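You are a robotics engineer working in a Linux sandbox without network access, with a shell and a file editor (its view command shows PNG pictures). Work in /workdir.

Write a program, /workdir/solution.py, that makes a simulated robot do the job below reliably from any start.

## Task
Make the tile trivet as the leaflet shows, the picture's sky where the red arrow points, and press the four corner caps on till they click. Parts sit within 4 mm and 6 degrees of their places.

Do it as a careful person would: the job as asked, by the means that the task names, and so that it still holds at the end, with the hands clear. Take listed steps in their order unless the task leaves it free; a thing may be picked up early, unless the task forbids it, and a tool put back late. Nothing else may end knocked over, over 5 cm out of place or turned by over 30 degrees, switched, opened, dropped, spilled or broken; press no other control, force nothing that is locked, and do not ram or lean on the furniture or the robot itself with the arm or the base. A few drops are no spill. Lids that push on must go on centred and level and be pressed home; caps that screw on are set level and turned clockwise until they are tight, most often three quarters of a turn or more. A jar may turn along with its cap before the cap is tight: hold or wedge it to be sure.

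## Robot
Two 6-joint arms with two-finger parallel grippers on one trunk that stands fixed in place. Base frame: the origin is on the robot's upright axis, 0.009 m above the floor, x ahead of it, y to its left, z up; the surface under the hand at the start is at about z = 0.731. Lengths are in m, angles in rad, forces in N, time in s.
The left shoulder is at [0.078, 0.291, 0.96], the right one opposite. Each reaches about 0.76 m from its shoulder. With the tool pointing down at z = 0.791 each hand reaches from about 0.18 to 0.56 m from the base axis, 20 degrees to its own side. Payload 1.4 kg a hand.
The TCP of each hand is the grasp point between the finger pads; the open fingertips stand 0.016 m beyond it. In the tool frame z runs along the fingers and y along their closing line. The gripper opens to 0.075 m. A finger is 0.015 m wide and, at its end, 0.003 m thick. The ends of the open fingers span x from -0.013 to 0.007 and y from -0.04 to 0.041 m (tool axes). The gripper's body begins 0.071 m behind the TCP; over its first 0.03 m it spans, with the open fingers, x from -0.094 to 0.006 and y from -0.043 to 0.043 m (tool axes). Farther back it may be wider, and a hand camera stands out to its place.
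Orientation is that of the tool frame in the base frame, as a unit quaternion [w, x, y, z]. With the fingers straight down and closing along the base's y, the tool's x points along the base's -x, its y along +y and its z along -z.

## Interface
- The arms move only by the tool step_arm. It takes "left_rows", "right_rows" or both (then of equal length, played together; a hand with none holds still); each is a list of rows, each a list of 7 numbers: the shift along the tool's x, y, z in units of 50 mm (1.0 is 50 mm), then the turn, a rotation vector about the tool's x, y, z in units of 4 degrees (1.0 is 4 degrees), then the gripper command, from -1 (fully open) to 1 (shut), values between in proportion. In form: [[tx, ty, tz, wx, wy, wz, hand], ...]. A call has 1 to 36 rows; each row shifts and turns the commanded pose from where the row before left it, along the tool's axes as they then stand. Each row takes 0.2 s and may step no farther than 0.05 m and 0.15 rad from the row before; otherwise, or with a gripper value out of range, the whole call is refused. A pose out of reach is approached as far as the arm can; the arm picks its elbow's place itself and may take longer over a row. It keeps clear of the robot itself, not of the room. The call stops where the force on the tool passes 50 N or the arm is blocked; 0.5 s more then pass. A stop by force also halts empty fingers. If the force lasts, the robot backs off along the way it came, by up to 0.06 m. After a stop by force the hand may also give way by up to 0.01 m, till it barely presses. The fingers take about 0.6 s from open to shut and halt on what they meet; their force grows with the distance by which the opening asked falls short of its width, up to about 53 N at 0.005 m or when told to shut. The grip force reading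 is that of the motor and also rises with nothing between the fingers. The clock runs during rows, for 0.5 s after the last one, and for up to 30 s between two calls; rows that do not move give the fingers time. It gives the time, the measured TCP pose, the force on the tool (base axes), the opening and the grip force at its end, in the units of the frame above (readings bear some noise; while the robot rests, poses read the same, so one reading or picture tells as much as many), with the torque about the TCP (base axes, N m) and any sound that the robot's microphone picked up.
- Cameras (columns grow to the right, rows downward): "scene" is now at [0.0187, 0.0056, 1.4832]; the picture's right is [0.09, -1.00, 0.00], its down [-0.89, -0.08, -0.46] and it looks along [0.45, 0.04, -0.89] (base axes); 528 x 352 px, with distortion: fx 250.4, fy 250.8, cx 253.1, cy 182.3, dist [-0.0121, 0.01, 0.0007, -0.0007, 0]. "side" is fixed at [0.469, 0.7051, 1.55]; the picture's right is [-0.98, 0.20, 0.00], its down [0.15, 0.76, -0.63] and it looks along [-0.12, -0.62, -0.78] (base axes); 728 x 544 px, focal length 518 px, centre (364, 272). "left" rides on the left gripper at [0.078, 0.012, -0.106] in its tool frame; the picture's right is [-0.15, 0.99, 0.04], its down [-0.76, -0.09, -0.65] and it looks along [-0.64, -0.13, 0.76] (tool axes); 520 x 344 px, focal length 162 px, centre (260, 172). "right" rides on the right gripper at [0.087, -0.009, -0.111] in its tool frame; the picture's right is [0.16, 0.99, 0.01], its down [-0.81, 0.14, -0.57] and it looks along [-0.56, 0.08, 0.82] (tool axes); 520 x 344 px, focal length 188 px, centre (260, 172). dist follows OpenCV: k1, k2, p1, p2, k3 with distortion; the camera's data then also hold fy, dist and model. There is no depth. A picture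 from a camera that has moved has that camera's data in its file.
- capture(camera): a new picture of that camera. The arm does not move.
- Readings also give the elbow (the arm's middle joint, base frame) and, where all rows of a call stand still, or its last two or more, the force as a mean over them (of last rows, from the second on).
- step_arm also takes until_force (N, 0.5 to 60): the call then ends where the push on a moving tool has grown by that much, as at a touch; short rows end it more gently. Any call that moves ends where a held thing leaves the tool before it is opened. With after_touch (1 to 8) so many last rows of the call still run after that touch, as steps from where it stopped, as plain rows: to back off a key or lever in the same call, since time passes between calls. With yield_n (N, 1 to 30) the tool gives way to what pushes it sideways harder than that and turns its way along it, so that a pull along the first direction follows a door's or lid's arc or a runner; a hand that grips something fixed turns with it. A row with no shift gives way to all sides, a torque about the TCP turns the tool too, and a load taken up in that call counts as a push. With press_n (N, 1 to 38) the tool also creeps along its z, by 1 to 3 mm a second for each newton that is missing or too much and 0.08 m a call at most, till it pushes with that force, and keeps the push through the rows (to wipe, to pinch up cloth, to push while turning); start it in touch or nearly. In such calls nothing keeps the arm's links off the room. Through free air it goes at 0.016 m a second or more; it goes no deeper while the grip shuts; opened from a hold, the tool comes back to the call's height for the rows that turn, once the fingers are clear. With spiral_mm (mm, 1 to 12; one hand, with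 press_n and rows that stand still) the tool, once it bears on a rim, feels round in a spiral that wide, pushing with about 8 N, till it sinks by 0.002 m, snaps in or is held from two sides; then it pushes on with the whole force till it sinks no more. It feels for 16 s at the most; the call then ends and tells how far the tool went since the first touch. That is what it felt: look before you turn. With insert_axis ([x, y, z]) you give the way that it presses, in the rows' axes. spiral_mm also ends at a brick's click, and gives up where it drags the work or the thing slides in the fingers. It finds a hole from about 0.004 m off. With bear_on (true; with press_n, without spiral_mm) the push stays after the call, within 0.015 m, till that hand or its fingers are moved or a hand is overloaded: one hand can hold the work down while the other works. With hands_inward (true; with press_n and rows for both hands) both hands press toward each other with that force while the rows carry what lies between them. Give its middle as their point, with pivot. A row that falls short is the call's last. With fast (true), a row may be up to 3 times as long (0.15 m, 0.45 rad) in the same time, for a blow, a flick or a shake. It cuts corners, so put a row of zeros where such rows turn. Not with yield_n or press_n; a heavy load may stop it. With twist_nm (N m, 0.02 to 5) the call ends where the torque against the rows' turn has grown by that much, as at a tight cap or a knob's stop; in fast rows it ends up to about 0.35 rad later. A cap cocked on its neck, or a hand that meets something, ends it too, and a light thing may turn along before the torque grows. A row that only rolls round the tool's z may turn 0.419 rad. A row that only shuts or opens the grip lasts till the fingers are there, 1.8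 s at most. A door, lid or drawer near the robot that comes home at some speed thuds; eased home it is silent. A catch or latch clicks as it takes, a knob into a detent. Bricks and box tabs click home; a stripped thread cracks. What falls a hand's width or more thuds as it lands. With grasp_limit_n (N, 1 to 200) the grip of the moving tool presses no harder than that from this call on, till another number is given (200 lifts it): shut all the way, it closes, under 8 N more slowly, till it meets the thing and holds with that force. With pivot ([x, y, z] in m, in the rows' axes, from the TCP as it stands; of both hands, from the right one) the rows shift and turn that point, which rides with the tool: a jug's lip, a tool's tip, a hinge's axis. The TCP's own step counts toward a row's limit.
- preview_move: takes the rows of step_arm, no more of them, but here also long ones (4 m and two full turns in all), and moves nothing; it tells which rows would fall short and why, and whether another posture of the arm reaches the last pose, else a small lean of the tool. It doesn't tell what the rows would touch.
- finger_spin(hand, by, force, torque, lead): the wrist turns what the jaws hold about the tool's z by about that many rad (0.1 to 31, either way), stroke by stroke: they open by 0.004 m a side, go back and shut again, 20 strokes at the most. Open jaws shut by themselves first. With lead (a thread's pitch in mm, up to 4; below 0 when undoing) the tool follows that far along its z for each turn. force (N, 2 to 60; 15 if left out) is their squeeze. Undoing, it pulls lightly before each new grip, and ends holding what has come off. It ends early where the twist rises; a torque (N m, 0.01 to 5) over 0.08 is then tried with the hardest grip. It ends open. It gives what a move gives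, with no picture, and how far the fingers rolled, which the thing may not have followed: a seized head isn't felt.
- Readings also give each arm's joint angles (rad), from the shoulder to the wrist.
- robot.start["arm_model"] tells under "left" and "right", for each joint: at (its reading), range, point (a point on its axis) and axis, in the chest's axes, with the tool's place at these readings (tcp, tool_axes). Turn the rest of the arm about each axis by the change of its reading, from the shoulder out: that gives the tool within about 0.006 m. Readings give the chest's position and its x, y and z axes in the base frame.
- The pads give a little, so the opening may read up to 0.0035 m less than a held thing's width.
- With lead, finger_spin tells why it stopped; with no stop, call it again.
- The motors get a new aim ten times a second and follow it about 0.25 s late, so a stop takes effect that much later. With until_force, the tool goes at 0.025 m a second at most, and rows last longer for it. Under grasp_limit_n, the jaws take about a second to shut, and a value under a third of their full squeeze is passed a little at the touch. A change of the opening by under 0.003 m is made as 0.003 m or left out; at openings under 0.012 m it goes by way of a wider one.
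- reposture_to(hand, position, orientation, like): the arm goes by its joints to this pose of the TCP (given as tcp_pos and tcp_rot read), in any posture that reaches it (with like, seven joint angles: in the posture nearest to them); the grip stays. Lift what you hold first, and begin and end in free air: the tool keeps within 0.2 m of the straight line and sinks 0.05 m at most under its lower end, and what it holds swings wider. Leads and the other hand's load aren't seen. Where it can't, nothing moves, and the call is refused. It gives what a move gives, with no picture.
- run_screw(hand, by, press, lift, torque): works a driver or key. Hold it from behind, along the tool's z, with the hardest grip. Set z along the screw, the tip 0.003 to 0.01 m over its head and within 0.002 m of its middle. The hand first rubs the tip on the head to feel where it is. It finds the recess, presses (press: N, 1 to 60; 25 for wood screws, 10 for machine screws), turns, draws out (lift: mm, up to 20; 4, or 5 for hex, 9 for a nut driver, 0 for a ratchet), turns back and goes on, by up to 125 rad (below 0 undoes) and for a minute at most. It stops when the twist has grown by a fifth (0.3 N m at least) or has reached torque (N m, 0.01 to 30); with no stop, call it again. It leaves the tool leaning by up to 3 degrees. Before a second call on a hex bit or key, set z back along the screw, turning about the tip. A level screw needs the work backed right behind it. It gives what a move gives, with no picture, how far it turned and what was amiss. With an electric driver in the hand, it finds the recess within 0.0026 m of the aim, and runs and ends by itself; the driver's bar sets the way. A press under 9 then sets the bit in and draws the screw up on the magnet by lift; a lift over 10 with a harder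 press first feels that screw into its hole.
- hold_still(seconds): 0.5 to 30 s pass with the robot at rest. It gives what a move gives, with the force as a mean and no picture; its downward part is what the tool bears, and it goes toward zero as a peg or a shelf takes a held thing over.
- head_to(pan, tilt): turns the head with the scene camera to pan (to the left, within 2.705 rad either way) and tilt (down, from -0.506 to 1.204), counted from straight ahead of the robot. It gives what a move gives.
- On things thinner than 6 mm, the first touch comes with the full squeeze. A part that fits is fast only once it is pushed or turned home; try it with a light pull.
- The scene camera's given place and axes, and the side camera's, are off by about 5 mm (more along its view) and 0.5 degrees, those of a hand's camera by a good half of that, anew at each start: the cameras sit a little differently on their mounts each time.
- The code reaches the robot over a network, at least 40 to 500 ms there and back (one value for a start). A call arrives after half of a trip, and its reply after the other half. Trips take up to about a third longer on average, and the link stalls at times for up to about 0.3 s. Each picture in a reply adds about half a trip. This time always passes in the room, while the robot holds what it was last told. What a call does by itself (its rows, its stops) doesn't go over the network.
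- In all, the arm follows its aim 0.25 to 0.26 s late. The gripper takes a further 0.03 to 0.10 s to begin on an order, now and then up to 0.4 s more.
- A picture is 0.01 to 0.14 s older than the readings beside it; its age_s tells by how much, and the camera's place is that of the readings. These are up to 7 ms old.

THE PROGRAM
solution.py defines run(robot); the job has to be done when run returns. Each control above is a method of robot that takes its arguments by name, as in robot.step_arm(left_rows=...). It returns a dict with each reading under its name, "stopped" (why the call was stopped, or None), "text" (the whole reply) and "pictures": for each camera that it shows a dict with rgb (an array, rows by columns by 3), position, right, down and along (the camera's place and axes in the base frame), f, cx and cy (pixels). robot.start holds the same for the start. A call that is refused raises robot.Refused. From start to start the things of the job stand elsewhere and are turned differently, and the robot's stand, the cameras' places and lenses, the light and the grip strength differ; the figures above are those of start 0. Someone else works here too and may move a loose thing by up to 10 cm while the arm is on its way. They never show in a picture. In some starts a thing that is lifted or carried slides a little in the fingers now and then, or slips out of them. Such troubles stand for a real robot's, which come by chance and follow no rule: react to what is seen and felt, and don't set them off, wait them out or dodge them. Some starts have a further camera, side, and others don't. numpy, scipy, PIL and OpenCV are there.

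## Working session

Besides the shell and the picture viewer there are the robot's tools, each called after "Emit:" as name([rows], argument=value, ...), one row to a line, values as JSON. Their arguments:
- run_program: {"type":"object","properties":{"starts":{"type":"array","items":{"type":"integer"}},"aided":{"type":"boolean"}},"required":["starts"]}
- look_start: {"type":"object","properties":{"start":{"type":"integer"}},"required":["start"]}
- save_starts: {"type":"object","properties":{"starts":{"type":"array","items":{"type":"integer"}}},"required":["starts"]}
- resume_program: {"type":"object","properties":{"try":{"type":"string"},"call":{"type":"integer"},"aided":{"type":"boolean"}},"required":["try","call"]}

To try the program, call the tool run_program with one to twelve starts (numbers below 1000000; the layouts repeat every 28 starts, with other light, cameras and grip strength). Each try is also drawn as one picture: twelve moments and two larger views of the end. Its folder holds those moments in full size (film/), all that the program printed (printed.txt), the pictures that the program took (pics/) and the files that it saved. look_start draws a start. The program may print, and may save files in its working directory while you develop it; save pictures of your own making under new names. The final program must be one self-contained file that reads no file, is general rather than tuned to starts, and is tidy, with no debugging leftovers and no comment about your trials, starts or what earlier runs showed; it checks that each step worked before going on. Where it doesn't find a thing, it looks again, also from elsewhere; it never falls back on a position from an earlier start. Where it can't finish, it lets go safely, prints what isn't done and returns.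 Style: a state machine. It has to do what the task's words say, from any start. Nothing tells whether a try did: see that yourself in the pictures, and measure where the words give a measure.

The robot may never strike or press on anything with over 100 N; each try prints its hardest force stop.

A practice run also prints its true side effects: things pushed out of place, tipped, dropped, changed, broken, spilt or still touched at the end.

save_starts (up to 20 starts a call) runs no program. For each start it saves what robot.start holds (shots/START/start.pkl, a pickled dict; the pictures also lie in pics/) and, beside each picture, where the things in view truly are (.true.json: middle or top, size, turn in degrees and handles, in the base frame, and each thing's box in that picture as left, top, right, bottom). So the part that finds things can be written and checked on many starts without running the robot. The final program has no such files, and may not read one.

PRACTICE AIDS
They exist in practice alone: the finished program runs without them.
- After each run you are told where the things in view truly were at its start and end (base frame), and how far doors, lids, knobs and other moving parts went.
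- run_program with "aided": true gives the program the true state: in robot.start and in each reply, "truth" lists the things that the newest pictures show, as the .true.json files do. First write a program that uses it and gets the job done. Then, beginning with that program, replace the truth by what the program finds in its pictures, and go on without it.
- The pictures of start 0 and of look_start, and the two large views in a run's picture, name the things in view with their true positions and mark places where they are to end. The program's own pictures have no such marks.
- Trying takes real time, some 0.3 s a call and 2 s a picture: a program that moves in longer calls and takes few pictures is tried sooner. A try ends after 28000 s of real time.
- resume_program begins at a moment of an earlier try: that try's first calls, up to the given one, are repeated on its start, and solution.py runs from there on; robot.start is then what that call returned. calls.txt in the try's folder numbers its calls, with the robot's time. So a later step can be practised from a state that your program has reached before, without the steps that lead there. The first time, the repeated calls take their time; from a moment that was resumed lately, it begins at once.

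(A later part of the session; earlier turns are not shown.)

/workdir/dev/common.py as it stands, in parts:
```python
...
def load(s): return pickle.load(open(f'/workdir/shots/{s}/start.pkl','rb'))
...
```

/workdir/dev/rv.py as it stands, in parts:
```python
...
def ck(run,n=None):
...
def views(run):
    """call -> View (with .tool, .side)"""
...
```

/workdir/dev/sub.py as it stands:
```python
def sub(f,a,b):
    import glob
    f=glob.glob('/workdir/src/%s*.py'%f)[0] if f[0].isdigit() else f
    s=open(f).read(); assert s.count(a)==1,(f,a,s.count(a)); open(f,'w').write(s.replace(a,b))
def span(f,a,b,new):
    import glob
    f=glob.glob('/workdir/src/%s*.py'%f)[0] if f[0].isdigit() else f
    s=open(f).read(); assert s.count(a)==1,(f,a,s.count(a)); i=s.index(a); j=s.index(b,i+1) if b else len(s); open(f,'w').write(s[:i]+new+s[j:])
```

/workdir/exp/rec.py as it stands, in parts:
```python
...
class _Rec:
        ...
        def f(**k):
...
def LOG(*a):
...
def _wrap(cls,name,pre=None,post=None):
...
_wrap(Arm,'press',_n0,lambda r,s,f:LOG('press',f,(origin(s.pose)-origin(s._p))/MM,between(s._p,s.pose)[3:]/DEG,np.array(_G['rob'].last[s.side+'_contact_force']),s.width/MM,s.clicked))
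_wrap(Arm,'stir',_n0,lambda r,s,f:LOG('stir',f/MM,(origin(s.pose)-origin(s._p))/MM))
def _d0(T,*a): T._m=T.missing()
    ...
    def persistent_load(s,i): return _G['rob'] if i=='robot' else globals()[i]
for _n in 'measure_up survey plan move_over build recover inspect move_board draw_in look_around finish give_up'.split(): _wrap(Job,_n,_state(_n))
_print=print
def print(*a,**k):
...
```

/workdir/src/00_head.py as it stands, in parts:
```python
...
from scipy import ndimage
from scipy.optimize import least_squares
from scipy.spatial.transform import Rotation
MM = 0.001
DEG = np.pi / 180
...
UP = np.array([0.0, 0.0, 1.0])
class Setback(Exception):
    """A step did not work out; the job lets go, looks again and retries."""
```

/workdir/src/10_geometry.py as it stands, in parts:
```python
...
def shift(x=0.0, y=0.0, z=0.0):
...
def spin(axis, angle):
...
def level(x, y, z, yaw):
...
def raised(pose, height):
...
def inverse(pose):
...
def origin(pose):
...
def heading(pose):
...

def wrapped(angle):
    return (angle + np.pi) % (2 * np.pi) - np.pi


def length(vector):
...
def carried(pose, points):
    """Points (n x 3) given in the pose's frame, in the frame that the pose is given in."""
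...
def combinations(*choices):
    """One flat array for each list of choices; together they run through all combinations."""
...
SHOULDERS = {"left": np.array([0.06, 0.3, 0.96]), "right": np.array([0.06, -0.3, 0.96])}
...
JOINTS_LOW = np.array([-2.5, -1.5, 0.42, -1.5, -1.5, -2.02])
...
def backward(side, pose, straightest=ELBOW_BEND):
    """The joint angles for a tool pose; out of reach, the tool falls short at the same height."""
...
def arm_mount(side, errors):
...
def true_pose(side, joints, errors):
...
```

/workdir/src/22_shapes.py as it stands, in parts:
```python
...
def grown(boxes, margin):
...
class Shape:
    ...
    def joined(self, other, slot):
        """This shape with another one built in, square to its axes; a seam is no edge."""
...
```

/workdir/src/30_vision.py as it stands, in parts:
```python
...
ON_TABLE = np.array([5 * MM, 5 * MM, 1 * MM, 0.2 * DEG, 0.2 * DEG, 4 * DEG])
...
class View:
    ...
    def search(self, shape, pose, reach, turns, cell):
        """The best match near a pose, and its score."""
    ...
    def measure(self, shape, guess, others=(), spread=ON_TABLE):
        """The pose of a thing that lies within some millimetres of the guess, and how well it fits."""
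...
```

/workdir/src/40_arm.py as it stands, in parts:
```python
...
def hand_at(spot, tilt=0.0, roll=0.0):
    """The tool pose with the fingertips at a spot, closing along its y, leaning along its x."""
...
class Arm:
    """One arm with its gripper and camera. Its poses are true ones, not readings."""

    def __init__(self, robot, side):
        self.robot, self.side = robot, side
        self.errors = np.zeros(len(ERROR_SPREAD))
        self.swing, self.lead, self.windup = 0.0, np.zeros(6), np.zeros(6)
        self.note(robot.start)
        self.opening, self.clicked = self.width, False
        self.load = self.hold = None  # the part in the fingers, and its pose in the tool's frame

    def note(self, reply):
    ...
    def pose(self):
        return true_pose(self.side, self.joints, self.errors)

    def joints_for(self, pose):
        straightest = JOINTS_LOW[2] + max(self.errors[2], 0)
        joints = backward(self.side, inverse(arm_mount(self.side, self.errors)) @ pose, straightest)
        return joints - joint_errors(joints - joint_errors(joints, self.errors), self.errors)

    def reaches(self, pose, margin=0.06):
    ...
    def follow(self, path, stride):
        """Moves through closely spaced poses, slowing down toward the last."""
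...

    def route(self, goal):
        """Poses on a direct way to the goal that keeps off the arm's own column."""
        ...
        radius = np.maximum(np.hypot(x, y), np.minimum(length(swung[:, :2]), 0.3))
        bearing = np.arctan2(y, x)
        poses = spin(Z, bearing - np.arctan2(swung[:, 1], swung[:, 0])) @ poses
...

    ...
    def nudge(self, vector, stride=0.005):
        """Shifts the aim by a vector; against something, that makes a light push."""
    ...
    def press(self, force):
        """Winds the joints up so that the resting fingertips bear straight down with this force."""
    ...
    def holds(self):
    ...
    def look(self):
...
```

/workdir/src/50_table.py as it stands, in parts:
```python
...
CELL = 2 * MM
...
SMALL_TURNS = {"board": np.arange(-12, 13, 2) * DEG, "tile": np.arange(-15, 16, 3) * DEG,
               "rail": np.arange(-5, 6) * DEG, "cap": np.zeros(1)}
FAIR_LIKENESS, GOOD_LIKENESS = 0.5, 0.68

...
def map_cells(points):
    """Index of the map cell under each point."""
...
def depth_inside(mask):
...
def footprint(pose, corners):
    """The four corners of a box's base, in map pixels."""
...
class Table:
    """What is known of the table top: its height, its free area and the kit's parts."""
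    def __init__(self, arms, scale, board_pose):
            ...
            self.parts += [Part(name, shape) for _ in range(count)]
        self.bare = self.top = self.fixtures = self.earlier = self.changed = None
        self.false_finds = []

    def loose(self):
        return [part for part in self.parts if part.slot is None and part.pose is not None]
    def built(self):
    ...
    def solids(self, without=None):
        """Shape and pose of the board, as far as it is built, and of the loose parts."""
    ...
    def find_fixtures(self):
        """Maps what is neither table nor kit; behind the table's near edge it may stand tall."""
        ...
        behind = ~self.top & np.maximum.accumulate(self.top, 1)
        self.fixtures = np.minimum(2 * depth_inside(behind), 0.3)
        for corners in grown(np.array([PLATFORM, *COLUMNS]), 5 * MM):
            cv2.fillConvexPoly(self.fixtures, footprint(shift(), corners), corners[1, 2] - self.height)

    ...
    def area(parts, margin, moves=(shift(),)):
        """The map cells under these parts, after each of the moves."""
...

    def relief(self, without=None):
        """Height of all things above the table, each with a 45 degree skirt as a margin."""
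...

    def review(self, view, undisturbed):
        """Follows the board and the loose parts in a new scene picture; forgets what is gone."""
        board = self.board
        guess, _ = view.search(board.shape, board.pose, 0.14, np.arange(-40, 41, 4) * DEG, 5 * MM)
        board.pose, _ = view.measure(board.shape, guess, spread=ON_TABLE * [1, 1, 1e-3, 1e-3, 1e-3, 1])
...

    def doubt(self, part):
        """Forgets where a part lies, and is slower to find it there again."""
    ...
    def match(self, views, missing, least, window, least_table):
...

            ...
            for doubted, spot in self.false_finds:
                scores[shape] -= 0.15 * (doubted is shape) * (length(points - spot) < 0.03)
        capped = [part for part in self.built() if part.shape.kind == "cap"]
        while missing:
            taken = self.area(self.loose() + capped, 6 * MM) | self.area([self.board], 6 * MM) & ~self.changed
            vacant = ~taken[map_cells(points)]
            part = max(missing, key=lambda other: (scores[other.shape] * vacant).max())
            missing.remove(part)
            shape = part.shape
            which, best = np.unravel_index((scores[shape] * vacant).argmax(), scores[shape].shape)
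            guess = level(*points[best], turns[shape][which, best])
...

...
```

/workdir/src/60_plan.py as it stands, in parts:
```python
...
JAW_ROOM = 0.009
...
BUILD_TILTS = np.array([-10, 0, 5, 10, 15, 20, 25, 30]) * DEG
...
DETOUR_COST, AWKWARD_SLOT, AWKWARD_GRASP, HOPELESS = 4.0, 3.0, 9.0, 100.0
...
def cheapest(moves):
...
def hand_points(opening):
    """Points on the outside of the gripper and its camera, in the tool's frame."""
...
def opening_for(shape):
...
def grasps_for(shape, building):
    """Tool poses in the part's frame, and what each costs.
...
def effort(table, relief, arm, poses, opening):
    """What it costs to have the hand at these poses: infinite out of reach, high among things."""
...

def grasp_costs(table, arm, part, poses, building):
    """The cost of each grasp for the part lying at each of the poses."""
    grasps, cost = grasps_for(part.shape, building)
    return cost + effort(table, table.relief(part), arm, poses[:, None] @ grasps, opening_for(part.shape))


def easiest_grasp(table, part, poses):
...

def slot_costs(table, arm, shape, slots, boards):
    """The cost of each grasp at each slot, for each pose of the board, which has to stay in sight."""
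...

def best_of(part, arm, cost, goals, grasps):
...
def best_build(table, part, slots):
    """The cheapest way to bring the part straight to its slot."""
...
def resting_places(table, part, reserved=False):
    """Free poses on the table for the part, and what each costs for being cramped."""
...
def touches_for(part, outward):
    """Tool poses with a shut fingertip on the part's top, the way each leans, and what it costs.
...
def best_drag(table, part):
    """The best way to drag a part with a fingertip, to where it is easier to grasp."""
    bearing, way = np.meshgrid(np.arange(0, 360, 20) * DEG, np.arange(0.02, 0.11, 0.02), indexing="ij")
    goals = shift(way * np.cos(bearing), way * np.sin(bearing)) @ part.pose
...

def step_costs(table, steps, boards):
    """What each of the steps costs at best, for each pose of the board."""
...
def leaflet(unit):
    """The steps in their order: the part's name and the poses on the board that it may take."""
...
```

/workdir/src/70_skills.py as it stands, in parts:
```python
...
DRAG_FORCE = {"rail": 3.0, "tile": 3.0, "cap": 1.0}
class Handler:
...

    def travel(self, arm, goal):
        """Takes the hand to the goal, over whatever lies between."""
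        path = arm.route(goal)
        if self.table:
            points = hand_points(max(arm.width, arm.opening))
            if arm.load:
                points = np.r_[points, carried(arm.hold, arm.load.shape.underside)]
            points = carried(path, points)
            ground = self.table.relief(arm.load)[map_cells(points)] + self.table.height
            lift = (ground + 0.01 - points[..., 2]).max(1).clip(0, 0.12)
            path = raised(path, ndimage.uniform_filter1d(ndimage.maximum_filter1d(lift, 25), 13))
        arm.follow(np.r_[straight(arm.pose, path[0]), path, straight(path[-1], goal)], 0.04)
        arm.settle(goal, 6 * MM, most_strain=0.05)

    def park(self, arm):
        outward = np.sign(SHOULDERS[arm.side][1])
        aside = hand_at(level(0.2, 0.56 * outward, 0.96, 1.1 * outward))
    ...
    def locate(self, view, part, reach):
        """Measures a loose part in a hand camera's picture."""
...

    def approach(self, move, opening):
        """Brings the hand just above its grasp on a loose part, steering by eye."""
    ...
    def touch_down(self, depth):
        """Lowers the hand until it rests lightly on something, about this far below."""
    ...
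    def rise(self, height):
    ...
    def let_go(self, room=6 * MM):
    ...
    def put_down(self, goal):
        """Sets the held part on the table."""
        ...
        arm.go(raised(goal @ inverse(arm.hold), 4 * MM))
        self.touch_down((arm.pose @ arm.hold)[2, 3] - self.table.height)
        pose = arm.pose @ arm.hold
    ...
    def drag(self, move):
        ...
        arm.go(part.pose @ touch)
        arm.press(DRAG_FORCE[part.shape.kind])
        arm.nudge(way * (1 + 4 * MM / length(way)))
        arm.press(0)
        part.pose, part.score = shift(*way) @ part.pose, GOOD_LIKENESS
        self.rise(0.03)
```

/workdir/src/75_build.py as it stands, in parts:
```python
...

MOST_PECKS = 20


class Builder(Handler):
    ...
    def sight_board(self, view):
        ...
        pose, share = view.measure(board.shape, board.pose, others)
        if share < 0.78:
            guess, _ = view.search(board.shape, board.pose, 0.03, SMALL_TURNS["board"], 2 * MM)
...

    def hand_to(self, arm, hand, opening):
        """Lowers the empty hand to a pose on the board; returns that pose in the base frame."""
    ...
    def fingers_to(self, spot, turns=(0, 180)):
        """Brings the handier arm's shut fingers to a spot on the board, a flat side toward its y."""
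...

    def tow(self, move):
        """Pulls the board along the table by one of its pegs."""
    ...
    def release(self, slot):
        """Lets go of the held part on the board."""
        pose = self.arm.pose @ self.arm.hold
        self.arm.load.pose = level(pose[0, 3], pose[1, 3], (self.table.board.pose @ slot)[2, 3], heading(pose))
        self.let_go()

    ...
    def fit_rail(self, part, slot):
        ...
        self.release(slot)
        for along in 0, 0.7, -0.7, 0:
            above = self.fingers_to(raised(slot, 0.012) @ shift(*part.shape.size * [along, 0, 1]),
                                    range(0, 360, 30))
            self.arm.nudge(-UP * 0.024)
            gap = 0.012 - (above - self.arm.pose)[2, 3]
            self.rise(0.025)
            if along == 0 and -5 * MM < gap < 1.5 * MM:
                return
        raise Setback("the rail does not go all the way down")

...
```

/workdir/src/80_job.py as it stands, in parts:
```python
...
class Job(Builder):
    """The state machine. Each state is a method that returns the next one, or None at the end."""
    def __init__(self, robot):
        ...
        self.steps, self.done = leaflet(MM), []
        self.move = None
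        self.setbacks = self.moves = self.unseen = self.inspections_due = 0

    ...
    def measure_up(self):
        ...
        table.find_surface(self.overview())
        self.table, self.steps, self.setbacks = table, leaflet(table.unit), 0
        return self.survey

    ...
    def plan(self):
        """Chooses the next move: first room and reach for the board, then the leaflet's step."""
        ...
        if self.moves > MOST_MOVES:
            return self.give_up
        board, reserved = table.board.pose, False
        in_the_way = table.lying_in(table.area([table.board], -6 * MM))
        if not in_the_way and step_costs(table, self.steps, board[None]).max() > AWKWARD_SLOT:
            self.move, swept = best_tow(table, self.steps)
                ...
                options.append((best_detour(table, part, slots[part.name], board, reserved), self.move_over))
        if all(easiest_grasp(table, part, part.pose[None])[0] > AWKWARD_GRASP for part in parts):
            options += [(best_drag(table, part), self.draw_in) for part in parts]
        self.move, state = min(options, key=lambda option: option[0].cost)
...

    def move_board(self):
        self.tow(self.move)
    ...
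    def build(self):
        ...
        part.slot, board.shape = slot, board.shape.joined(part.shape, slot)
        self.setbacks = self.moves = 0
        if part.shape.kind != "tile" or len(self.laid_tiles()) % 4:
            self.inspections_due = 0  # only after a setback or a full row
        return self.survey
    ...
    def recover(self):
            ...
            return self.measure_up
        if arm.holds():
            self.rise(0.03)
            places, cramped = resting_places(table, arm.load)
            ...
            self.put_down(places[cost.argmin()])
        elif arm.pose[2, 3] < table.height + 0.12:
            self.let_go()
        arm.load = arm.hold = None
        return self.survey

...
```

```bash
cd /workdir/dev && cat > p1.py <<'EOF'
from sub import sub,span
# touch calibration of the fingertips
sub('40','''    """One arm with its gripper and camera. Its poses are true ones, not readings."""

''','''    """One arm with its gripper and camera. Its poses are true ones, not readings."""

    overhang = 0.0  # how much farther the fingertips stand out than the camera's views suggest

''')
sub('40','''        return true_pose(self.side, self.joints, self.errors)

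    def joints_for(self, pose):
        straightest = JOINTS_LOW[2] + max(self.errors[2], 0)
        joints = backward(self.side, inverse(arm_mount(self.side, self.errors)) @ pose, straightest)
''','''        return self.pose_at(self.joints)

    def pose_at(self, joints):
        return true_pose(self.side, joints, self.errors) @ shift(z=self.overhang)

    def joints_for(self, pose):
        pose = inverse(arm_mount(self.side, self.errors)) @ pose @ shift(z=-self.overhang)
        joints = backward(self.side, pose, JOINTS_LOW[2] + max(self.errors[2], 0))
''')
span('40','    def route(self, goal):','        bearing = np.arctan2(y, x)','''    def route(self, goal, pull):
        """Poses on a way to the goal that draws in by pull, but keeps off the arm's own column."""
        shoulder, stage = SHOULDERS[self.side], np.linspace(-0.25, 1.25, 90)
        share = stage.clip(0, 1)
        poses = self.pose_at(self.joints + np.outer(share, self.joints_for(goal) - self.joints))
        swung = origin(poses) - shoulder
        x, y, z = (swung[0] + np.outer(share, swung[-1] - swung[0])).T
        radius = np.maximum(np.hypot(x, y) - pull * (1 - 4 * np.abs(stage - share)),
                            np.minimum(length(swung[:, :2]), 0.3))
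''')
span('70','    def travel(self, arm, goal):','        arm.follow(np.r_[straight','''    def travel(self, arm, goal):
        """Takes the hand to the goal, round what may be tall and over all else."""
        table, path = self.table, arm.route(goal, 0)
        if table:
            points = hand_points(max(arm.width, arm.opening))
            if arm.load:
                points = np.r_[points, carried(arm.hold, arm.load.shape.underside)]
            paths = np.array([arm.route(goal, pull) for pull in np.linspace(0, 0.2, 6)])
            points = carried(paths, points)
            depth = table.walls[map_cells(points)].max(2)
            best = (np.maximum(depth.max(1) - depth[0, [0, -1]].max(), 4 * MM)
                    + 0.1 * (~arm.reaches(paths[:, 15:-15], -0.05)).mean(1)).argmin()
            ground = table.relief(arm.load)[map_cells(points[best])] + table.height
            lift = (ground + 0.01 - points[best, ..., 2]).max(1).clip(0, 0.12)
            path = raised(paths[best], ndimage.uniform_filter1d(ndimage.maximum_filter1d(lift, 25), 13))
''')
sub('50','self.bare = self.top = self.fixtures = self.earlier','self.bare = self.top = self.fixtures = self.walls = self.earlier')
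sub('50','''        self.false_finds = []
''','''        self.false_finds = []
        self.vain_tries = []  # tool poses at which the present step met a setback
''')
sub('50','''        self.fixtures = np.minimum(2 * depth_inside(behind), 0.3)
''','''        self.fixtures = np.minimum(2 * depth_inside(behind), 0.3)
        self.walls = depth_inside(depth_inside(~behind) < 0.025)
''')
sub('50','''                scores[shape] -= 0.15 * (doubted is shape) * (length(points - spot) < 0.03)
        capped = [part for part in self.built() if part.shape.kind == "cap"]
        while missing:
            taken = self.area(self.loose() + capped, 6 * MM) | self.area([self.board], 6 * MM) & ~self.changed
''','''                scores[shape] -= 0.15 * (doubted is shape) * (length(points - spot) < 0.03)
            lookalikes = [part for part in self.built() if part.shape.kind == shape.kind != "tile"]
            scores[shape] -= self.area(lookalikes, 6 * MM)[map_cells(points)]
        while missing:
            taken = self.area(self.loose(), 6 * MM) | self.area([self.board], 6 * MM) & ~self.changed
''')
sub('50','''FAIR_LIKENESS, GOOD''','''WIDE_TURNS = np.arange(-40, 41, 4) * DEG
FAIR_LIKENESS, GOOD''')
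sub('50','0.14, np.arange(-40, 41, 4) * DEG, 5 * MM)','0.14, WIDE_TURNS, 5 * MM)')
span('75','        if share < 0.78:','    def hand_to','''        for enough, *scope in (0.78, 0.03, SMALL_TURNS["board"], 2 * MM), (0.5, 0.14, WIDE_TURNS, 4 * MM):
            if share < enough:
                guess, _ = view.search(board.shape, board.pose, *scope)
                pose, share = max((pose, share), view.measure(board.shape, guess, others),
                                  key=lambda found: found[1])
        moved = length(origin(pose) - origin(board.pose))
        if share >= 0.5:
            board.pose = flat(pose, board.pose[2, 3])
        if share < 0.5 or moved > 0.04:
            raise Setback("the board is not where it was")
        return pose

''')
sub('10','''def wrapped(angle):
    return (angle + np.pi) % (2 * np.pi) - np.pi
''','''def flat(pose, height):
    """The pose made level and brought to a height."""
    return level(pose[..., 0, 3], pose[..., 1, 3], height, heading(pose))
''')
sub('75','''        pose = self.arm.pose @ self.arm.hold
        self.arm.load.pose = level(pose[0, 3], pose[1, 3], (self.table.board.pose @ slot)[2, 3], heading(pose))
''','''        self.arm.load.pose = flat(self.arm.pose @ self.arm.hold, (self.table.board.pose @ slot)[2, 3])
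''')
span('75','        for along in 0, 0.7, -0.7, 0:','        raise Setback("the rail does not go all','''        for along in 0, 0.7, -0.7, 0:
            top = slot @ shift(*part.shape.size * [along, 0, 1])
            gap = self.probe(self.fingers_to(raised(top, PROBE_HEIGHT), range(0, 360, 30)))
            if along == 0 and abs(gap) < 3.3 * MM:
                return
''')
sub('75','''    def tow(self, move):''','''    def probe(self, above):
        """Presses down from a pose just above a face; returns how much higher that is than thought."""
        self.arm.nudge(-2 * PROBE_HEIGHT * UP)
        gap = PROBE_HEIGHT + PROBE_GIVE - (above - self.arm.pose)[2, 3]
        self.rise(0.025)
        return gap

    def gauge(self, arm):
        """Sets the fingertips on the bare board, to learn how far they stand out."""
        x, y, turn, tilt = combinations([-0.06, 0, 0.06], [-0.04, 0, 0.04], np.arange(0, 360, 30) * DEG,
                                        BUILD_TILTS)
        hands = hand_at(level(x, y, PROBE_HEIGHT + 7 * MM * np.abs(np.sin(tilt)), turn), tilt)
        cost = effort(self.table, self.table.relief(), arm, self.table.board.pose @ hands, 0) + (tilt / 0.2) ** 2
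        if cost.min() < AWKWARD_GRASP:
            gap = self.probe(self.hand_to(arm, hands[cost.argmin()], 0))
            arm.overhang = np.clip(arm.overhang + 0.9 * gap, -8 * MM, 8 * MM)

    def tow(self, move):''')
sub('75','''MOST_PECKS = 20
''','''MOST_PECKS = 20
PROBE_HEIGHT, PROBE_GIVE = 0.012, 1.7 * MM
''')
sub('80','''        self.table, self.steps, self.setbacks = table, leaflet(table.unit), 0
''','''        self.table, self.steps, self.setbacks = table, leaflet(table.unit), 0
''')
sub('80','''        self.move = None
''','''        self.move, self.ungauged = None, list(self.arms)
''')
sub('80','''            return self.give_up
        board, reserved''','''            return self.give_up
        if self.ungauged:
            return self.feel_board
        board, reserved''')
sub('80','''    def move_board(self):''','''    def feel_board(self):
        self.gauge(self.ungauged.pop())
        return self.survey

    def move_board(self):''')
EOF
python p1.py; grep -n wrapped ../src/*.py; cd ..; ./lg 023_start13 707 800 'STATE +move|PRINT Set|FOUND|search tile|fit tile'; ./lg 018_start13 569 615 'STATE +move|PRINT Set|FOUND|search tile|fit tile'; cat dev/lib.py
```

```text
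707 PRINT Setback: stopped in row 11 (right hand): the held thing left the tool; the commanded pose is now the measured one
712 FOUND 1 0.68 t4r2 482,-269,13 -75 0.81
712 STATE move 7.4 right tile 4 of row 2 [482.6 -269.7] -75 -> [467.3 -256.9] -75 tilt -0.0
715 search tile [-1.5 1.5 0] 0.76
715 fit tile [-0.3 0.2 0 0 0 1.2] 0.66
717 search tile [-3 1.5 0] 0.51
717 fit tile [-0.5 0.3 0 0 0 2.6] 0.54
717 PRINT Setback: the tile 4 of row 2 is not where it was seen
722 FOUND 1 0.68 t4r2 482,-269,13 -75 0.81
722 STATE move 7.4 right tile 4 of row 2 [482.6 -269.7] -75 -> [467.3 -256.9] -75 tilt -5.0
725 search tile [1.5 -1.5 -6] 0.81
725 fit tile [-1 0 0.9 0 0 -0.5] 0.61
727 search tile [1.5 0 0] 0.53
727 fit tile [0.4 -0.5 0.7 0 0 -1.8] 0.74
736 STATE move_over tile 4 of row 2 t=991 real=977
736 STATE move 4.41 right tile 4 of row 2 [464.8 -253.8] -79 -> [320 -240] -60 tilt -0.0
739 search tile [12 9 0] 0.8
739 fit tile [-0.1 -0.2 0 0 0 0.1] 0.98
741 search tile [0 0 3] 0.76
741 fit tile [-0.3 0 -0.4 0 0 -1.4] 0.91
749 PRINT Setback: the fingers missed the tile 4 of row 2
756 STATE move_over tile 4 of row 2 t=1022 real=1014
756 STATE move 11.3 right tile 4 of row 2 [476.8 -264.3] -80 -> [320 -240] -60 tilt -0.0
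759 search tile [-1.5 6 3] 0.77
759 fit tile [0.3 -0.3 0.4 0 0 0.1] 0.84
761 search tile [-3 0 3] 0.76
761 fit tile [0 0.1 0 0 0 -0.2] 0.89
769 PRINT Setback: the fingers missed the tile 4 of row 2
775 STATE move_over tile 4 of row 2 t=1047 real=1046
775 STATE move 10.47 right tile 4 of row 2 [483 -259.9] -80 -> [320 -240] -60 tilt -0.0
778 search tile [-1.5 0 3] 0.76
778 fit tile [-0.4 -0.1 0.1 0 0 -0.1] 0.88
780 search tile [-1.5 0 3] 0.76
780 fit tile [0.3 0.1 0.2 0 -0.1 -0.6] 0.88
782 search tile [0 1.5 3] 0.76
782 fit tile [0 -0.4 0.6 0 0 -0.4] 0.81
790 PRINT Setback: the fingers missed the tile 4 of row 2
796 STATE move_over tile 4 of row 2 t=1073 real=1075
796 STATE move 8.89 right tile 4 of row 2 [483 -258.9] -80 -> [320 -240] -60 tilt -0.0
799 search tile [3 -1.5 3] 0.79
799 fit tile [-0.3 0.6 0 0 0 0] 0.97
569 PRINT Setback: stopped in row 5 (right hand): the held thing left the tool; the commanded pose is now the measured one
574 FOUND 1 0.68 t1r2 458,-123,13 -81 0.69
574 STATE move 0.29 right tile 1 of row 2 [458 -123.7] -81 -> [442.7 -136.5] -81 tilt -0.0
577 search tile [-1.5 -1.5 0] 0.6
577 fit tile [0.1 -0.1 0.6 0 0 -0.5] 1.0
579 search tile [0 1.5 0] 0.58
579 fit tile [0.2 0 0.1 0 0 -1.1] 1.0
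581 search tile [-1.5 1.5 0] 0.58
581 fit tile [0.6 -0.2 0.2 0 0 -0.2] 1.0
593 STATE move_over tile 1 of row 2 t=816 real=714
593 STATE move 4.36 right tile 1 of row 2 [440.7 -135.7] -81 -> [420 -20] 180 tilt -0.0
596 search tile [0 9 0] 0.66
596 fit tile [0.3 0.2 0.4 0 0 0.2] 1.0
598 search tile [3 1.5 0] 0.59
598 fit tile [0 -0.1 -0.3 0 0 -0.1] 0.98
603 fit tile [0.2 -0.2 -0.1 0 0.3 0] 1.0
613 STATE move 0.06 right tile 1 of row 2 [421.8 -18] 180 -> [455.5 -120.9] -79 tilt -0.0
import glob,sys,os,pickle,json,time
for _f in sorted(glob.glob('/workdir/src/*.py')): exec(compile(open(_f).read(),_f,'exec'))
from common import load,truth,save,up,grid
np.set_printoptions(precision=2,suppress=True,linewidth=200)
```

```bash
cd /workdir/dev && cat > t6.py <<'EOF'
from rv import *
import copy
def variants(shape,pose,eye,floor):
    ray=(eye-origin(pose))/(eye-origin(pose))[2]
    rise,way=combinations(np.arange(-14,15,7)*MM,np.arange(9)*45*DEG)
    lean=np.arcsin(np.minimum(6*MM/(np.abs(np.cos(way))*shape.size[0]+np.abs(np.sin(way))*shape.size[1]),.3))*(way>0)
    P=shift(*np.outer(ray,rise))@flat(pose,pose[2,3])@spin(Z,way)@spin(Y,lean)@spin(Z,-way)
    return P[P[:,2,3]>floor-2*MM]
for run,calls,name in ('023_start13',(715,717,725,727,739,741,759,699,701),'tile 4 of row 2'),('018_start13',(577,579,596,598),'tile 1 of row 2'):
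    V=views(run)
    for c in calls:
        if c not in V: print(c,'no');continue
        T=ck(run,c)['table']; p=[p for p in T.parts if p.name==name][0]; v=V[c]
        sh=p.shape
        g,s=v.search(sh,p.pose,0.025,SMALL_TURNS['tile'],1.5*MM)
        for rim in 0,6:
            b=copy.copy(sh)
            if rim: b.look=sh.look[rim:-rim,rim:-rim]; b.middle=sh.middle-rim
            t=time.time()
            R=[v.search(b,q,0.006,SMALL_TURNS['tile'][3:-3],1.5*MM) for q in variants(sh,g,origin(v.pose),T.height)]
            R.sort(key=lambda r:-r[1])
            F=[(s2+sh2,s2,sh2,q2) for q,s2 in R[:8] for q2,sh2 in [v.measure(sh,q,(),ON_TABLE*[1,1,4,20,20,1])]]
            _,s2,sh2,q=max(F,key=lambda f:f[0]); q0=R[0][0]
            print(c,rim,'%.2f'%s,'| col %.2f'%R[0][1],np.round((q0[2,3]-T.height)/MM),np.round(q0[2,:2]/DEG),'| fit %.2f %.2f'%(s2,sh2),np.round((origin(q)-UP*T.height)/MM),np.round(q[2,:2]/DEG),'%.1fs'%(time.time()-t))
EOF
python t6.py
```

```text
715 0 0.76 | col 0.83 0.0 [15.  2.] | fit 0.80 0.96 [ 481. -272.   21.] [17.  1.] 1.3s
715 6 0.76 | col 0.91 7.0 [15.  2.] | fit 0.90 0.96 [ 481. -272.   21.] [17.  1.] 1.3s
717 0 0.51 | col 0.59 7.0 [15.  1.] | fit 0.56 0.82 [ 480. -271.   19.] [16. -1.] 1.3s
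717 6 0.51 | col 0.69 7.0 [15.  1.] | fit 0.67 0.82 [ 480. -271.   19.] [16. -1.] 1.3s
725 0 0.81 | col 0.82 14.0 [8. 7.] | fit 0.82 0.83 [ 487. -272.    5.] [5. 6.] 1.3s
725 6 0.81 | col 0.91 14.0 [15. -0.] | fit 0.90 0.92 [ 480. -269.   23.] [17. -2.] 1.3s
727 0 0.54 | col 0.55 14.0 [ 8. -7.] | fit 0.55 0.87 [ 487. -279.    1.] [15. -1.] 1.3s
727 6 0.54 | col 0.64 8.0 [  2. -15.] | fit 0.63 0.87 [ 481. -269.   19.] [14.  2.] 1.3s
739 0 0.80 | col 0.83 1.0 [-7. -7.] | fit 0.82 1.00 [ 477. -264.   15.] [-0. -1.] 1.4s
739 6 0.80 | col 0.92 1.0 [-7. -7.] | fit 0.92 1.00 [ 477. -264.   15.] [-0. -1.] 1.4s
741 0 0.76 | col 0.81 1.0 [0. 0.] | fit 0.80 0.92 [ 477. -264.   14.] [ 0. -0.] 1.4s
741 6 0.76 | col 0.90 1.0 [0. 0.] | fit 0.90 0.92 [ 477. -264.   14.] [ 0. -0.] 1.3s
759 0 0.77 | col 0.81 8.0 [-7.  7.] | fit 0.78 0.88 [ 483. -264.   11.] [3. 0.] 1.3s
759 6 0.77 | col 0.91 1.0 [7. 7.] | fit 0.91 0.89 [ 483. -261.   17.] [-1.  1.] 1.3s
699 0 0.88 | col 0.88 0.0 [0. 0.] | fit 0.88 0.98 [ 409. -504.    1.] [0. 0.] 0.8s
699 6 0.88 | col 0.89 0.0 [0. 0.] | fit 0.89 0.98 [ 409. -504.    1.] [0. 0.] 0.8s
701 0 0.88 | col 0.88 0.0 [0. 0.] | fit 0.88 0.95 [ 409. -504.   -1.] [1. 0.] 0.8s
701 6 0.88 | col 0.89 0.0 [-7. -7.] | fit 0.89 0.95 [ 409. -504.   -1.] [1. 0.] 0.8s
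577 0 0.60 | col 0.67 0.0 [7. 7.] | fit 0.67 0.93 [ 459. -122.    6.] [6. 1.] 1.4s
577 6 0.60 | col 0.90 7.0 [ 7. -7.] | fit 0.90 1.00 [ 455. -125.   16.] [ 2. -5.] 1.3s
579 0 0.58 | col 0.68 0.0 [7. 7.] | fit 0.68 0.94 [ 459. -119.    1.] [ 4. -0.] 1.4s
579 6 0.58 | col 0.88 7.0 [ 7. -7.] | fit 0.87 1.00 [ 459. -120.    8.] [-2. -3.] 1.4s
596 0 0.66 | col 0.78 8.0 [7. 7.] | fit 0.76 0.79 [ 450. -127.    1.] [-3. -1.] 1.4s
596 6 0.66 | col 0.91 7.0 [0. 0.] | fit 0.89 1.00 [ 451. -125.    3.] [-10.   5.] 1.3s
598 0 0.60 | col 0.74 7.0 [ 7. -8.] | fit 0.72 0.80 [ 450. -127.    3.] [-2.  1.] 1.4s
598 6 0.60 | col 0.87 7.0 [0. 0.] | fit 0.87 0.92 [ 450. -126.    5.] [-8.  3.] 1.4s
```

```bash
cd /workdir/dev && cat > p2.py <<'EOF'
from sub import sub,span
sub('00','import least_squares','import least_squares, linprog')
span('50','    def relief(self, without=None):','    def review(','''    def heights(self, without, widest_skirt):
        """Height of the kit above the table, each thing with a 45 degree skirt as a margin."""
        layers = []
        for shape, pose in self.solids(without):
            for corners in shape.boxes:
                top = pose[2, 3] + corners[1, 2] - self.height
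                layers += [(top - skirt, footprint(pose, grown(corners, skirt)))
                           for skirt in np.arange(0, min(top, widest_skirt + MM), CELL)]
        heights = np.zeros_like(self.fixtures)
        for height, corners in sorted(layers, key=lambda layer: layer[0]):
            cv2.fillConvexPoly(heights, corners, height)
        return heights

    def relief(self, without=None):
        """Height of all that the hands have to keep clear of."""
        return np.maximum(self.heights(without, 0.01), self.fixtures)

    def rests(self, part):
        """The ways in which a part may lie near its place, flat or leaning, the likeliest first."""
        points, near = part.shape.underside, [0, -0.01, 0.01]
        spots = carried(shift(*combinations(near, near)) @ part.pose, points)
        planes = collections.Counter(
            tuple(linprog(UP, -(points + UP), -ground, bounds=(None, None)).x.round(3))
            for ground in self.heights(part, 0)[map_cells(spots)])
        return [flat(part.pose, self.height + z) @ spin(Y, -x) @ spin(X, y)
                for (x, y, z), _ in planes.most_common() if np.hypot(x, y) < 0.4] or [part.pose]

''')
span('70','        shape = part.shape\n        guess, score','    def approach','''        shape, best, found = part.shape, 1.1, None
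        for rest in self.table.rests(part):
            guess, score = view.search(shape, rest, reach + abs(rest - part.pose)[2, 3],
                                       SMALL_TURNS[shape.kind], 1.5 * MM)
            pose, share = view.measure(shape, guess, self.table.solids(part))
            if min(score, share) > 0.3 and score + share > best:
                best, found = score + share + 0.08, pose
        if found is None:
            self.table.doubt(part)
            raise Setback(f"the {part.name} is not where it was seen")
        part.pose = found

''')
span('70','        self.touch_down((arm.pose @ arm.hold)[2, 3] - self.table.height)','        self.let_go()\n\n    def drag','''        height = (arm.pose @ arm.hold)[2, 3] - self.table.height
        if height > 9 * MM and len(self.table.vain_tries) < 4:
            raise Setback(f"something lies under the {part.name}")
        self.touch_down(min(height, 4 * MM))
        part.pose = flat(arm.pose @ arm.hold, self.table.height)
''')
sub('70','''        part.pose, part.score = shift(*way) @ part.pose, GOOD_LIKENESS
''','''        part.pose, part.score = flat(shift(*way) @ part.pose, goal[2, 3]), GOOD_LIKENESS
''')
sub('70','''        arm.press(DRAG_FORCE[part.shape.kind])
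''','''        self.table.vain_tries.append(arm.pose)  # should the part stay where it is
        arm.press(DRAG_FORCE[part.shape.kind])
''')
sub('60','''def grasp_costs(table, arm, part, poses, building):
    """The cost of each grasp for the part lying at each of the poses."""
    grasps, cost = grasps_for(part.shape, building)
    return cost + effort(table, table.relief(part), arm, poses[:, None] @ grasps, opening_for(part.shape))
''','''def mistrust(table, poses):
    """An added cost for hand poses like those that were tried in vain."""
    return sum(6 * (length((origin(poses) - origin(vain))[..., :2]) < 0.022)
               * (np.abs(poses[..., :3, 1] @ vain[:3, 1]) > 0.9) for vain in table.vain_tries)


def grasp_costs(table, arm, part, poses, building):
    """The cost of each grasp for the part lying at each of the poses."""
    grasps, cost = grasps_for(part.shape, building)
    hands = poses[:, None] @ grasps
    return cost + mistrust(table, hands) + effort(table, table.relief(part), arm, hands, opening_for(part.shape))
''')
span('60','    bearing, way = np.meshgrid(np.arange(0, 360, 20) * DEG, np.arange(0.02','def step_costs','''    bearing, way = np.meshgrid(heading(table.board.pose) + np.arange(0, 360, 18) * DEG,
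                               np.arange(0.025, 0.11, 0.02), indexing="ij")
    moved = shift(way * np.cos(bearing), way * np.sin(bearing)) @ part.pose
    heights, cells = table.heights(part, 0.01), map_cells(carried(moved, part.shape.underside))
    climb = np.maximum(heights[cells] - heights[map_cells(carried(part.pose, part.shape.underside))], 0)
    floor = heights[map_cells(origin(moved))]
    crossing = (3000 * (climb + 0.02 * ~table.top[cells]).mean(2).cumsum(1) + 10 * way
                + 1000 * np.abs(heights[cells] - floor[..., None]).mean(2)
                + len(table.vain_tries) * np.random.default_rng(len(table.vain_tries)).random((len(way), 1)))
    moved, goals = moved.reshape(-1, 4, 4), flat(moved, table.height + floor).reshape(-1, 4, 4)
    later = np.minimum(easiest_grasp(table, part, goals), 20 + 60 * length(origin(goals)[:, :2] - [0.35, 0]))
    relief, moves = table.relief(part), []
    for arm in table.arms:
        away = origin(part.pose) - SHOULDERS[arm.side]
        hands, swing, cost = touches_for(part, np.arctan2(away[1], away[0]))
        cost += effort(table, relief, arm, hands, 0) + mistrust(table, hands)
        best = cost.argsort()[:60]
        touches = inverse(part.pose) @ hands[best]
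        cost = cost[best] + effort(table, relief, arm, moved[:, None] @ touches, 0)
        if part.shape.kind == "cap":
            cost += 40 * (1 + np.cos(bearing.reshape(-1, 1) - swing[best]))
        moves.append(best_of(part, arm, cost + (later + crossing.ravel())[:, None], goals, touches))
    return cheapest(moves)


''')
sub('80','''        self.setbacks = self.moves = 0
        if part''','''        self.setbacks = self.moves = 0
        self.table.vain_tries.clear()
        if part''')
span('80','        if arm.holds():\n            self.rise(0.03)','        elif arm.pose[2, 3]','''        table.vain_tries.append(arm.pose)
        if arm.holds():
            self.rise(0.03)
            places, cramped = resting_places(table, arm.load)
            hands = places @ inverse(arm.hold)
            cost = (effort(table, table.relief(arm.load), arm, hands, arm.width + JAW_ROOM) + cramped
                    + mistrust(table, hands) + 5 * length(origin(places) - origin(arm.pose)))
            self.put_down(places[cost.argmin()])
''')
EOF
python p2.py; cat > t7.py <<'EOF'
from rv import *
import sys
def fresh(T):
    N=Table(T.arms,T.unit/MM,T.board.pose); T.board.shape=N.board.shape
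    for p,q in zip(T.parts,N.parts):
        p.shape=q.shape
        if p.slot is not None: T.board.shape=T.board.shape.joined(p.shape,p.slot)
    for k,v in N.__dict__.items(): T.__dict__.setdefault(k,v)
    T.find_fixtures(); return T
if __name__=='__main__':
  for run,calls,name in ('023_start13',(715,717,725,727,739,741,759,699,701),'tile 4 of row 2'),('018_start13',(577,579,596,598),'tile 1 of row 2'):
    V=views(run)
    for c in calls:
        J=ck(run,c); T=fresh(J['table']); p=[p for p in T.parts if p.name==name][0]; v=V[c]
        H=Job.__new__(Job); H.__dict__.update(J); H.ungauged=[]; t=time.time(); n=len(T.rests(p))
        try: H.locate(v,p,0.025)
        except Setback as e: print(c,e); continue
        q=p.pose; print(c,n,np.round((origin(q)-UP*T.height)/MM),np.round(q[2,:2]/DEG),'%.1fs'%(time.time()-t),end=' ')
        if run[:3]=='023':
            s=H.plan(); m=H.move; print(s.__name__,round(m.cost,1),np.round(easiest_grasp(T,p,q[None]),1),np.round(origin(inverse(T.board.pose)@q)/MM),np.round(origin(inverse(T.board.pose)@m.goal)/MM),end='')
        print()
EOF
python t7.py
```

```text
715 7 [ 480. -272.   22.] [18.  2.] 0.7s move_over 4.4 [0.1] [80. -2.  8.] [  20. -154.  -14.]
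717 7 [ 480. -271.   22.] [18.  2.] 0.7s move_over 4.4 [0.1] [79. -2.  8.] [  20. -154.  -14.]
725 7 [ 480. -265.   25.] [6. 0.] 0.7s move_over 4.4 [0.1] [73. -1. 11.] [  20. -154.  -14.]
727 7 [ 479. -262.   25.] [6. 0.] 0.7s move_over 4.4 [0.1] [70. -1. 11.] [  20. -154.  -14.]
739 6 [ 477. -263.   16.] [-12.  -0.] 0.6s move_over 6.0 [1.7] [70. -4.  2.] [  19. -154.  -14.]
741 6 [ 476. -260.   16.] [-14.  -1.] 0.6s move_over 5.6 [1.3] [68. -4.  3.] [  19. -154.  -14.]
759 7 [ 480. -258.   22.] [-0. -0.] 0.7s move_over 4.4 [0.1] [66. -1.  8.] [  19. -155.  -14.]
699 1 [ 409. -504.    1.] [ 0. -0.] 0.1s build 0.1 [0.1] [ 296. -113.  -13.] [71.  1. -0.]
701 1 [ 409. -504.   -0.] [ 0. -0.] 0.1s build 0.1 [0.1] [ 295. -113.  -14.] [71.  1. -0.]
577 6 [ 455. -124.   14.] [-0. -0.] 0.6s 
579 6 [ 456. -124.   14.] [0. 0.] 0.6s 
596 2 [ 450. -133.   15.] [-0. -0.] 0.2s 
598 2 [ 450. -133.   14.] [-0.  0.] 0.2s 
```

```bash
cd /workdir/dev && python - <<'EOF'
from sub import sub,span
span('50','    def rests(self, part):','    def review(','''    def rests(self, part):
        """The ways in which a part may lie near its place: flat, or leaning on what is under it."""
        points, near, heights = part.shape.underside, [0, -0.01, 0.01], self.heights(part, 0)
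        planes = [UP * heights[map_cells(origin(part.pose))]] + [
            linprog(UP, -(points + UP), -ground, bounds=(None, None)).x
            for ground in heights[map_cells(carried(shift(*combinations(near, near)) @ part.pose, 0.85 * points))]]
        return [flat(part.pose, self.height + z) @ spin(Y, -x) @ spin(X, y)
                for x, y, z in dict.fromkeys(map(tuple, np.round(planes, 3))) if np.hypot(x, y) < 0.4]

''')
EOF
cat > t8.py <<'EOF'
from t7 import *
for run,calls,name in ('023_start13',(715,725,727,739,741,759,780),'tile 4 of row 2'),:
    V=views(run)
    for c in calls:
        J=ck(run,c); T=fresh(J['table']); p=[p for p in T.parts if p.name==name][0]; v=V[c]; sh=p.shape
        b=copy.copy(sh); b.look=sh.look[6:-6,6:-6]; b.middle=sh.middle-6
        o=[]
        for r in T.rests(p):
            g,s=v.search(sh,r,0.025,SMALL_TURNS['tile'],1.5*MM); q,e=v.measure(sh,g,T.solids(p))
            s2=v.search(b,q,0.001,[0],1*MM)[1]
            o.append('z%d %d,%d: %d %d %d'%((r[2,3]-T.height)/MM,*r[2,:2]/DEG,s*100,e*100,s2*100))
        print(c,' | '.join(o))
EOF
python t8.py
```

```text
715 z14 0,0: 76 70 85 | z21 18,0: 78 96 89 | z18 0,11: 71 62 81 | z21 16,-1: 78 84 89 | z23 21,-1: 78 75 89 | z18 -11,0: 72 57 76 | z26 5,0: 69 69 79 | z26 7,0: 70 64 81
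725 z14 0,0: 81 62 83 | z21 18,0: 79 78 89 | z18 0,11: 79 80 80 | z21 16,-1: 78 82 89 | z23 21,-1: 78 90 88 | z18 -11,0: 75 43 77 | z26 5,0: 78 77 87 | z26 7,0: 77 78 87
727 z14 0,0: 53 71 59 | z21 18,0: 50 82 56 | z18 0,11: 51 64 52 | z21 16,-1: 50 92 58 | z23 21,-1: 50 82 55 | z18 -11,0: 48 80 48 | z26 5,0: 48 82 55 | z26 7,0: 48 87 52
739 z14 0,0: 80 95 90 | z19 -14,0: 75 75 82 | z22 -20,0: 73 59 80 | z19 -10,3: 76 93 83 | z18 -11,0: 76 86 84 | z19 -12,0: 75 88 82 | z22 -17,1: 73 75 76
741 z14 0,0: 76 91 87 | z19 -14,0: 68 55 77 | z22 -20,0: 66 54 75 | z19 -10,3: 69 54 80 | z18 -11,0: 69 54 80 | z19 -12,0: 69 58 78 | z22 -17,1: 65 53 75
759 z14 0,0: 76 81 91 | z22 19,0: 66 77 77 | z19 -12,0: 80 68 84 | z25 16,10: 64 81 74 | z25 21,4: 64 78 72 | z23 -11,11: 75 60 84
780 z14 0,0: 76 100 91 | z21 18,0: 64 73 74 | z23 0,0: 71 59 84 | z20 16,0: 66 79 75 | z19 -14,0: 80 54 79 | z18 0,11: 73 67 87 | z25 5,0: 67 78 78
```

```bash
cd /workdir/dev && python - <<'EOF'
from sub import sub,span
span('70','        shape, best, found = part.shape, 1.1, None','    def approach','''        shape, finds = part.shape, []
        for rest in self.table.rests(part):
            guess, score = view.search(shape, rest, reach + abs(rest - part.pose)[2, 3],
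                                       SMALL_TURNS[shape.kind], 1.5 * MM)
            pose, share = view.measure(shape, guess, self.table.solids(part))
            finds.append(((score + share) * (min(score, share) > 0.3) - 0.08 * bool(finds), pose))
        merit, pose = max(finds, key=lambda find: find[0])
        if merit < 1.1:
            self.table.doubt(part)
            raise Setback(f"the {part.name} is not where it was seen")
        part.pose = pose

''')
EOF
python t7.py
```

```text
715 8 [ 480. -272.   22.] [18.  2.] 0.8s move_over 4.4 [0.1] [80. -2.  8.] [  20. -154.  -14.]
717 8 [ 480. -271.   22.] [18.  2.] 0.8s move_over 4.4 [0.1] [79. -2.  8.] [  20. -154.  -14.]
725 8 [ 480. -270.   23.] [22.  0.] 0.8s move_over 4.4 [0.1] [77. -2.  9.] [  20. -154.  -14.]
727 8 [ 480. -269.   21.] [17.  0.] 0.8s move_over 4.6 [0.2] [77. -2.  7.] [  20. -154.  -14.]
739 7 [ 477. -263.   15.] [-0. -0.] 0.7s move_over 11.5 [7.1] [70. -4.  1.] [  19. -154.  -14.]
741 7 [ 477. -264.   14.] [-0.  0.] 0.7s move_over 12.5 [8.1] [71. -4.  1.] [  19. -154.  -14.]
759 6 [ 483. -262.   14.] [-0.  0.] 0.6s move_over 13.1 [8.7] [71.  2.  0.] [  19. -155.  -14.]
699 1 [ 409. -504.    1.] [ 0. -0.] 0.1s build 0.1 [0.1] [ 296. -113.  -13.] [71.  1. -0.]
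701 1 [ 409. -504.   -0.] [ 0. -0.] 0.1s build 0.1 [0.1] [ 295. -113.  -14.] [71.  1. -0.]
577 5 [ 455. -124.   14.] [-0. -0.] 0.6s 
579 5 [ 456. -124.   14.] [0. 0.] 0.5s 
596 1 [ 450. -133.   15.] [-0. -0.] 0.1s 
598 1 [ 450. -133.   14.] [-0.  0.] 0.1s 
```

```bash
cd /workdir/dev && python - <<'EOF'
from sub import sub,span
sub('80','''        if all(easiest_grasp(table, part, part.pose[None])[0] > AWKWARD_GRASP for part in parts):
''','''        if all(hard_to_grasp(table, part) for part in parts):
''')
sub('60','''def slot_costs(''','''def hard_to_grasp(table, part):
    on_table = part.pose[2, 3] < table.height + 0.01
    return easiest_grasp(table, part, part.pose[None])[0] > (AWKWARD_GRASP if on_table else AWKWARD_SLOT)


def slot_costs(''')
sub('/workdir/exp/rec.py',"move_board draw_in look_around","move_board draw_in feel_board look_around")
sub('/workdir/exp/rec.py',"_wrap(Arm,'stir'","_wrap(Job,'probe',post=lambda r,s,a:LOG('GAP',s.arm.side,r/MM))\n_wrap(Arm,'stir'")
EOF
python t7.py | head -7; cat > t9.py <<'EOF'
from t7 import *
# offline check of travel: which pull is chosen for logged travels
for run in '023_start3','023_start22':
    J=ck(run,900); T=fresh(J['table']); H=Job.__new__(Job); H.__dict__.update(J)
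    for arm in H.arms:
        arm.follow=lambda path,s:print('  n',len(path),'len %.2f'%length(np.diff(origin(path),axis=0)).sum(),'rmin %.2f'%length((origin(path)-SHOULDERS[arm.side])[:,:2]).min(),'zmax %.3f'%(path[:,2,3].max()-T.height))
        arm.settle=lambda *a,**k:0
    for p in T.loose()[:8]:
        m=best_build(T,p,dict(H.steps)[p.name])
        if m.cost<50:
            arm=m.arm; arm.joints=arm.joints_for(raised(p.pose@m.grasp,0.02)); arm.load=p; arm.hold=inverse(m.grasp)
            print(p.name,arm.side,origin(p.pose),'d %.2f'%length(origin(p.pose)-origin(m.goal)),end=''); t=time.time()
            H.travel(arm,raised(m.goal@m.grasp,0.036)); arm.load=None
    print(time.time()-t)
EOF
python t9.py
```

```text
715 8 [ 480. -272.   22.] [18.  2.] 0.9s move_over 4.4 [0.1] [80. -2.  8.] [  20. -154.  -14.]
717 8 [ 480. -271.   22.] [18.  2.] 0.8s move_over 4.4 [0.1] [79. -2.  8.] [  20. -154.  -14.]
725 8 [ 480. -270.   23.] [22.  0.] 0.8s move_over 4.4 [0.1] [77. -2.  9.] [  20. -154.  -14.]
727 8 [ 480. -269.   21.] [17.  0.] 0.8s move_over 4.6 [0.2] [77. -2.  7.] [  20. -154.  -14.]
739 7 [ 477. -263.   15.] [-0. -0.] 0.7s draw_in 2.6 [7.1] [70. -4.  1.] [ 70. -29.  -0.]
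741 7 [ 477. -264.   14.] [-0.  0.] 0.7s draw_in 3.3 [8.1] [71. -4.  1.] [ 71. -29.  -0.]
759 6 [ 483. -262.   14.] [-0.  0.] 0.6s draw_in 2.4 [8.7] [71.  2.  0.] [ 51. -60.  -0.]
tile 3 of row 3 left [0.31 0.29 0.73] d 0.22  n 110 len 0.24 rmin 0.25 zmax 0.067
long rail left [0.52 0.46 0.73] d 0.42  n 110 len 0.44 rmin 0.30 zmax 0.067
cap right [ 0.43 -0.2   0.73] d 0.40  n 110 len 0.40 rmin 0.39 zmax 0.081
cap left [0.37 0.29 0.73] d 0.14  n 110 len 0.15 rmin 0.26 zmax 0.081
cap left [0.28 0.08 0.73] d 0.10  n 110 len 0.10 rmin 0.26 zmax 0.081
0.03144645690917969
tile 2 of row 3 left [ 0.44 -0.06  0.74] d 0.23  n 110 len 0.23 rmin 0.38 zmax 0.068
tile 3 of row 3 left [0.44 0.31 0.74] d 0.19  n 110 len 0.21 rmin 0.37 zmax 0.068
tile 4 of row 3 left [0.65 0.42 0.74] d 0.42  n 110 len 0.46 rmin 0.38 zmax 0.069
long rail right [ 0.36 -0.2   0.74] d 0.34  n 110 len 0.35 rmin 0.30 zmax 0.071
cap left [ 0.28 -0.2   0.74] d 0.46  n 110 len 0.46 rmin 0.32 zmax 0.083
cap left [ 0.25 -0.13  0.74] d 0.40  n 110 len 0.40 rmin 0.31 zmax 0.082
cap left [0.52 0.34 0.74] d 0.17  n 110 len 0.18 rmin 0.32 zmax 0.082
cap left [0.59 0.55 0.74] d 0.38  n 110 len 0.38 rmin 0.32 zmax 0.083
0.009147405624389648
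```

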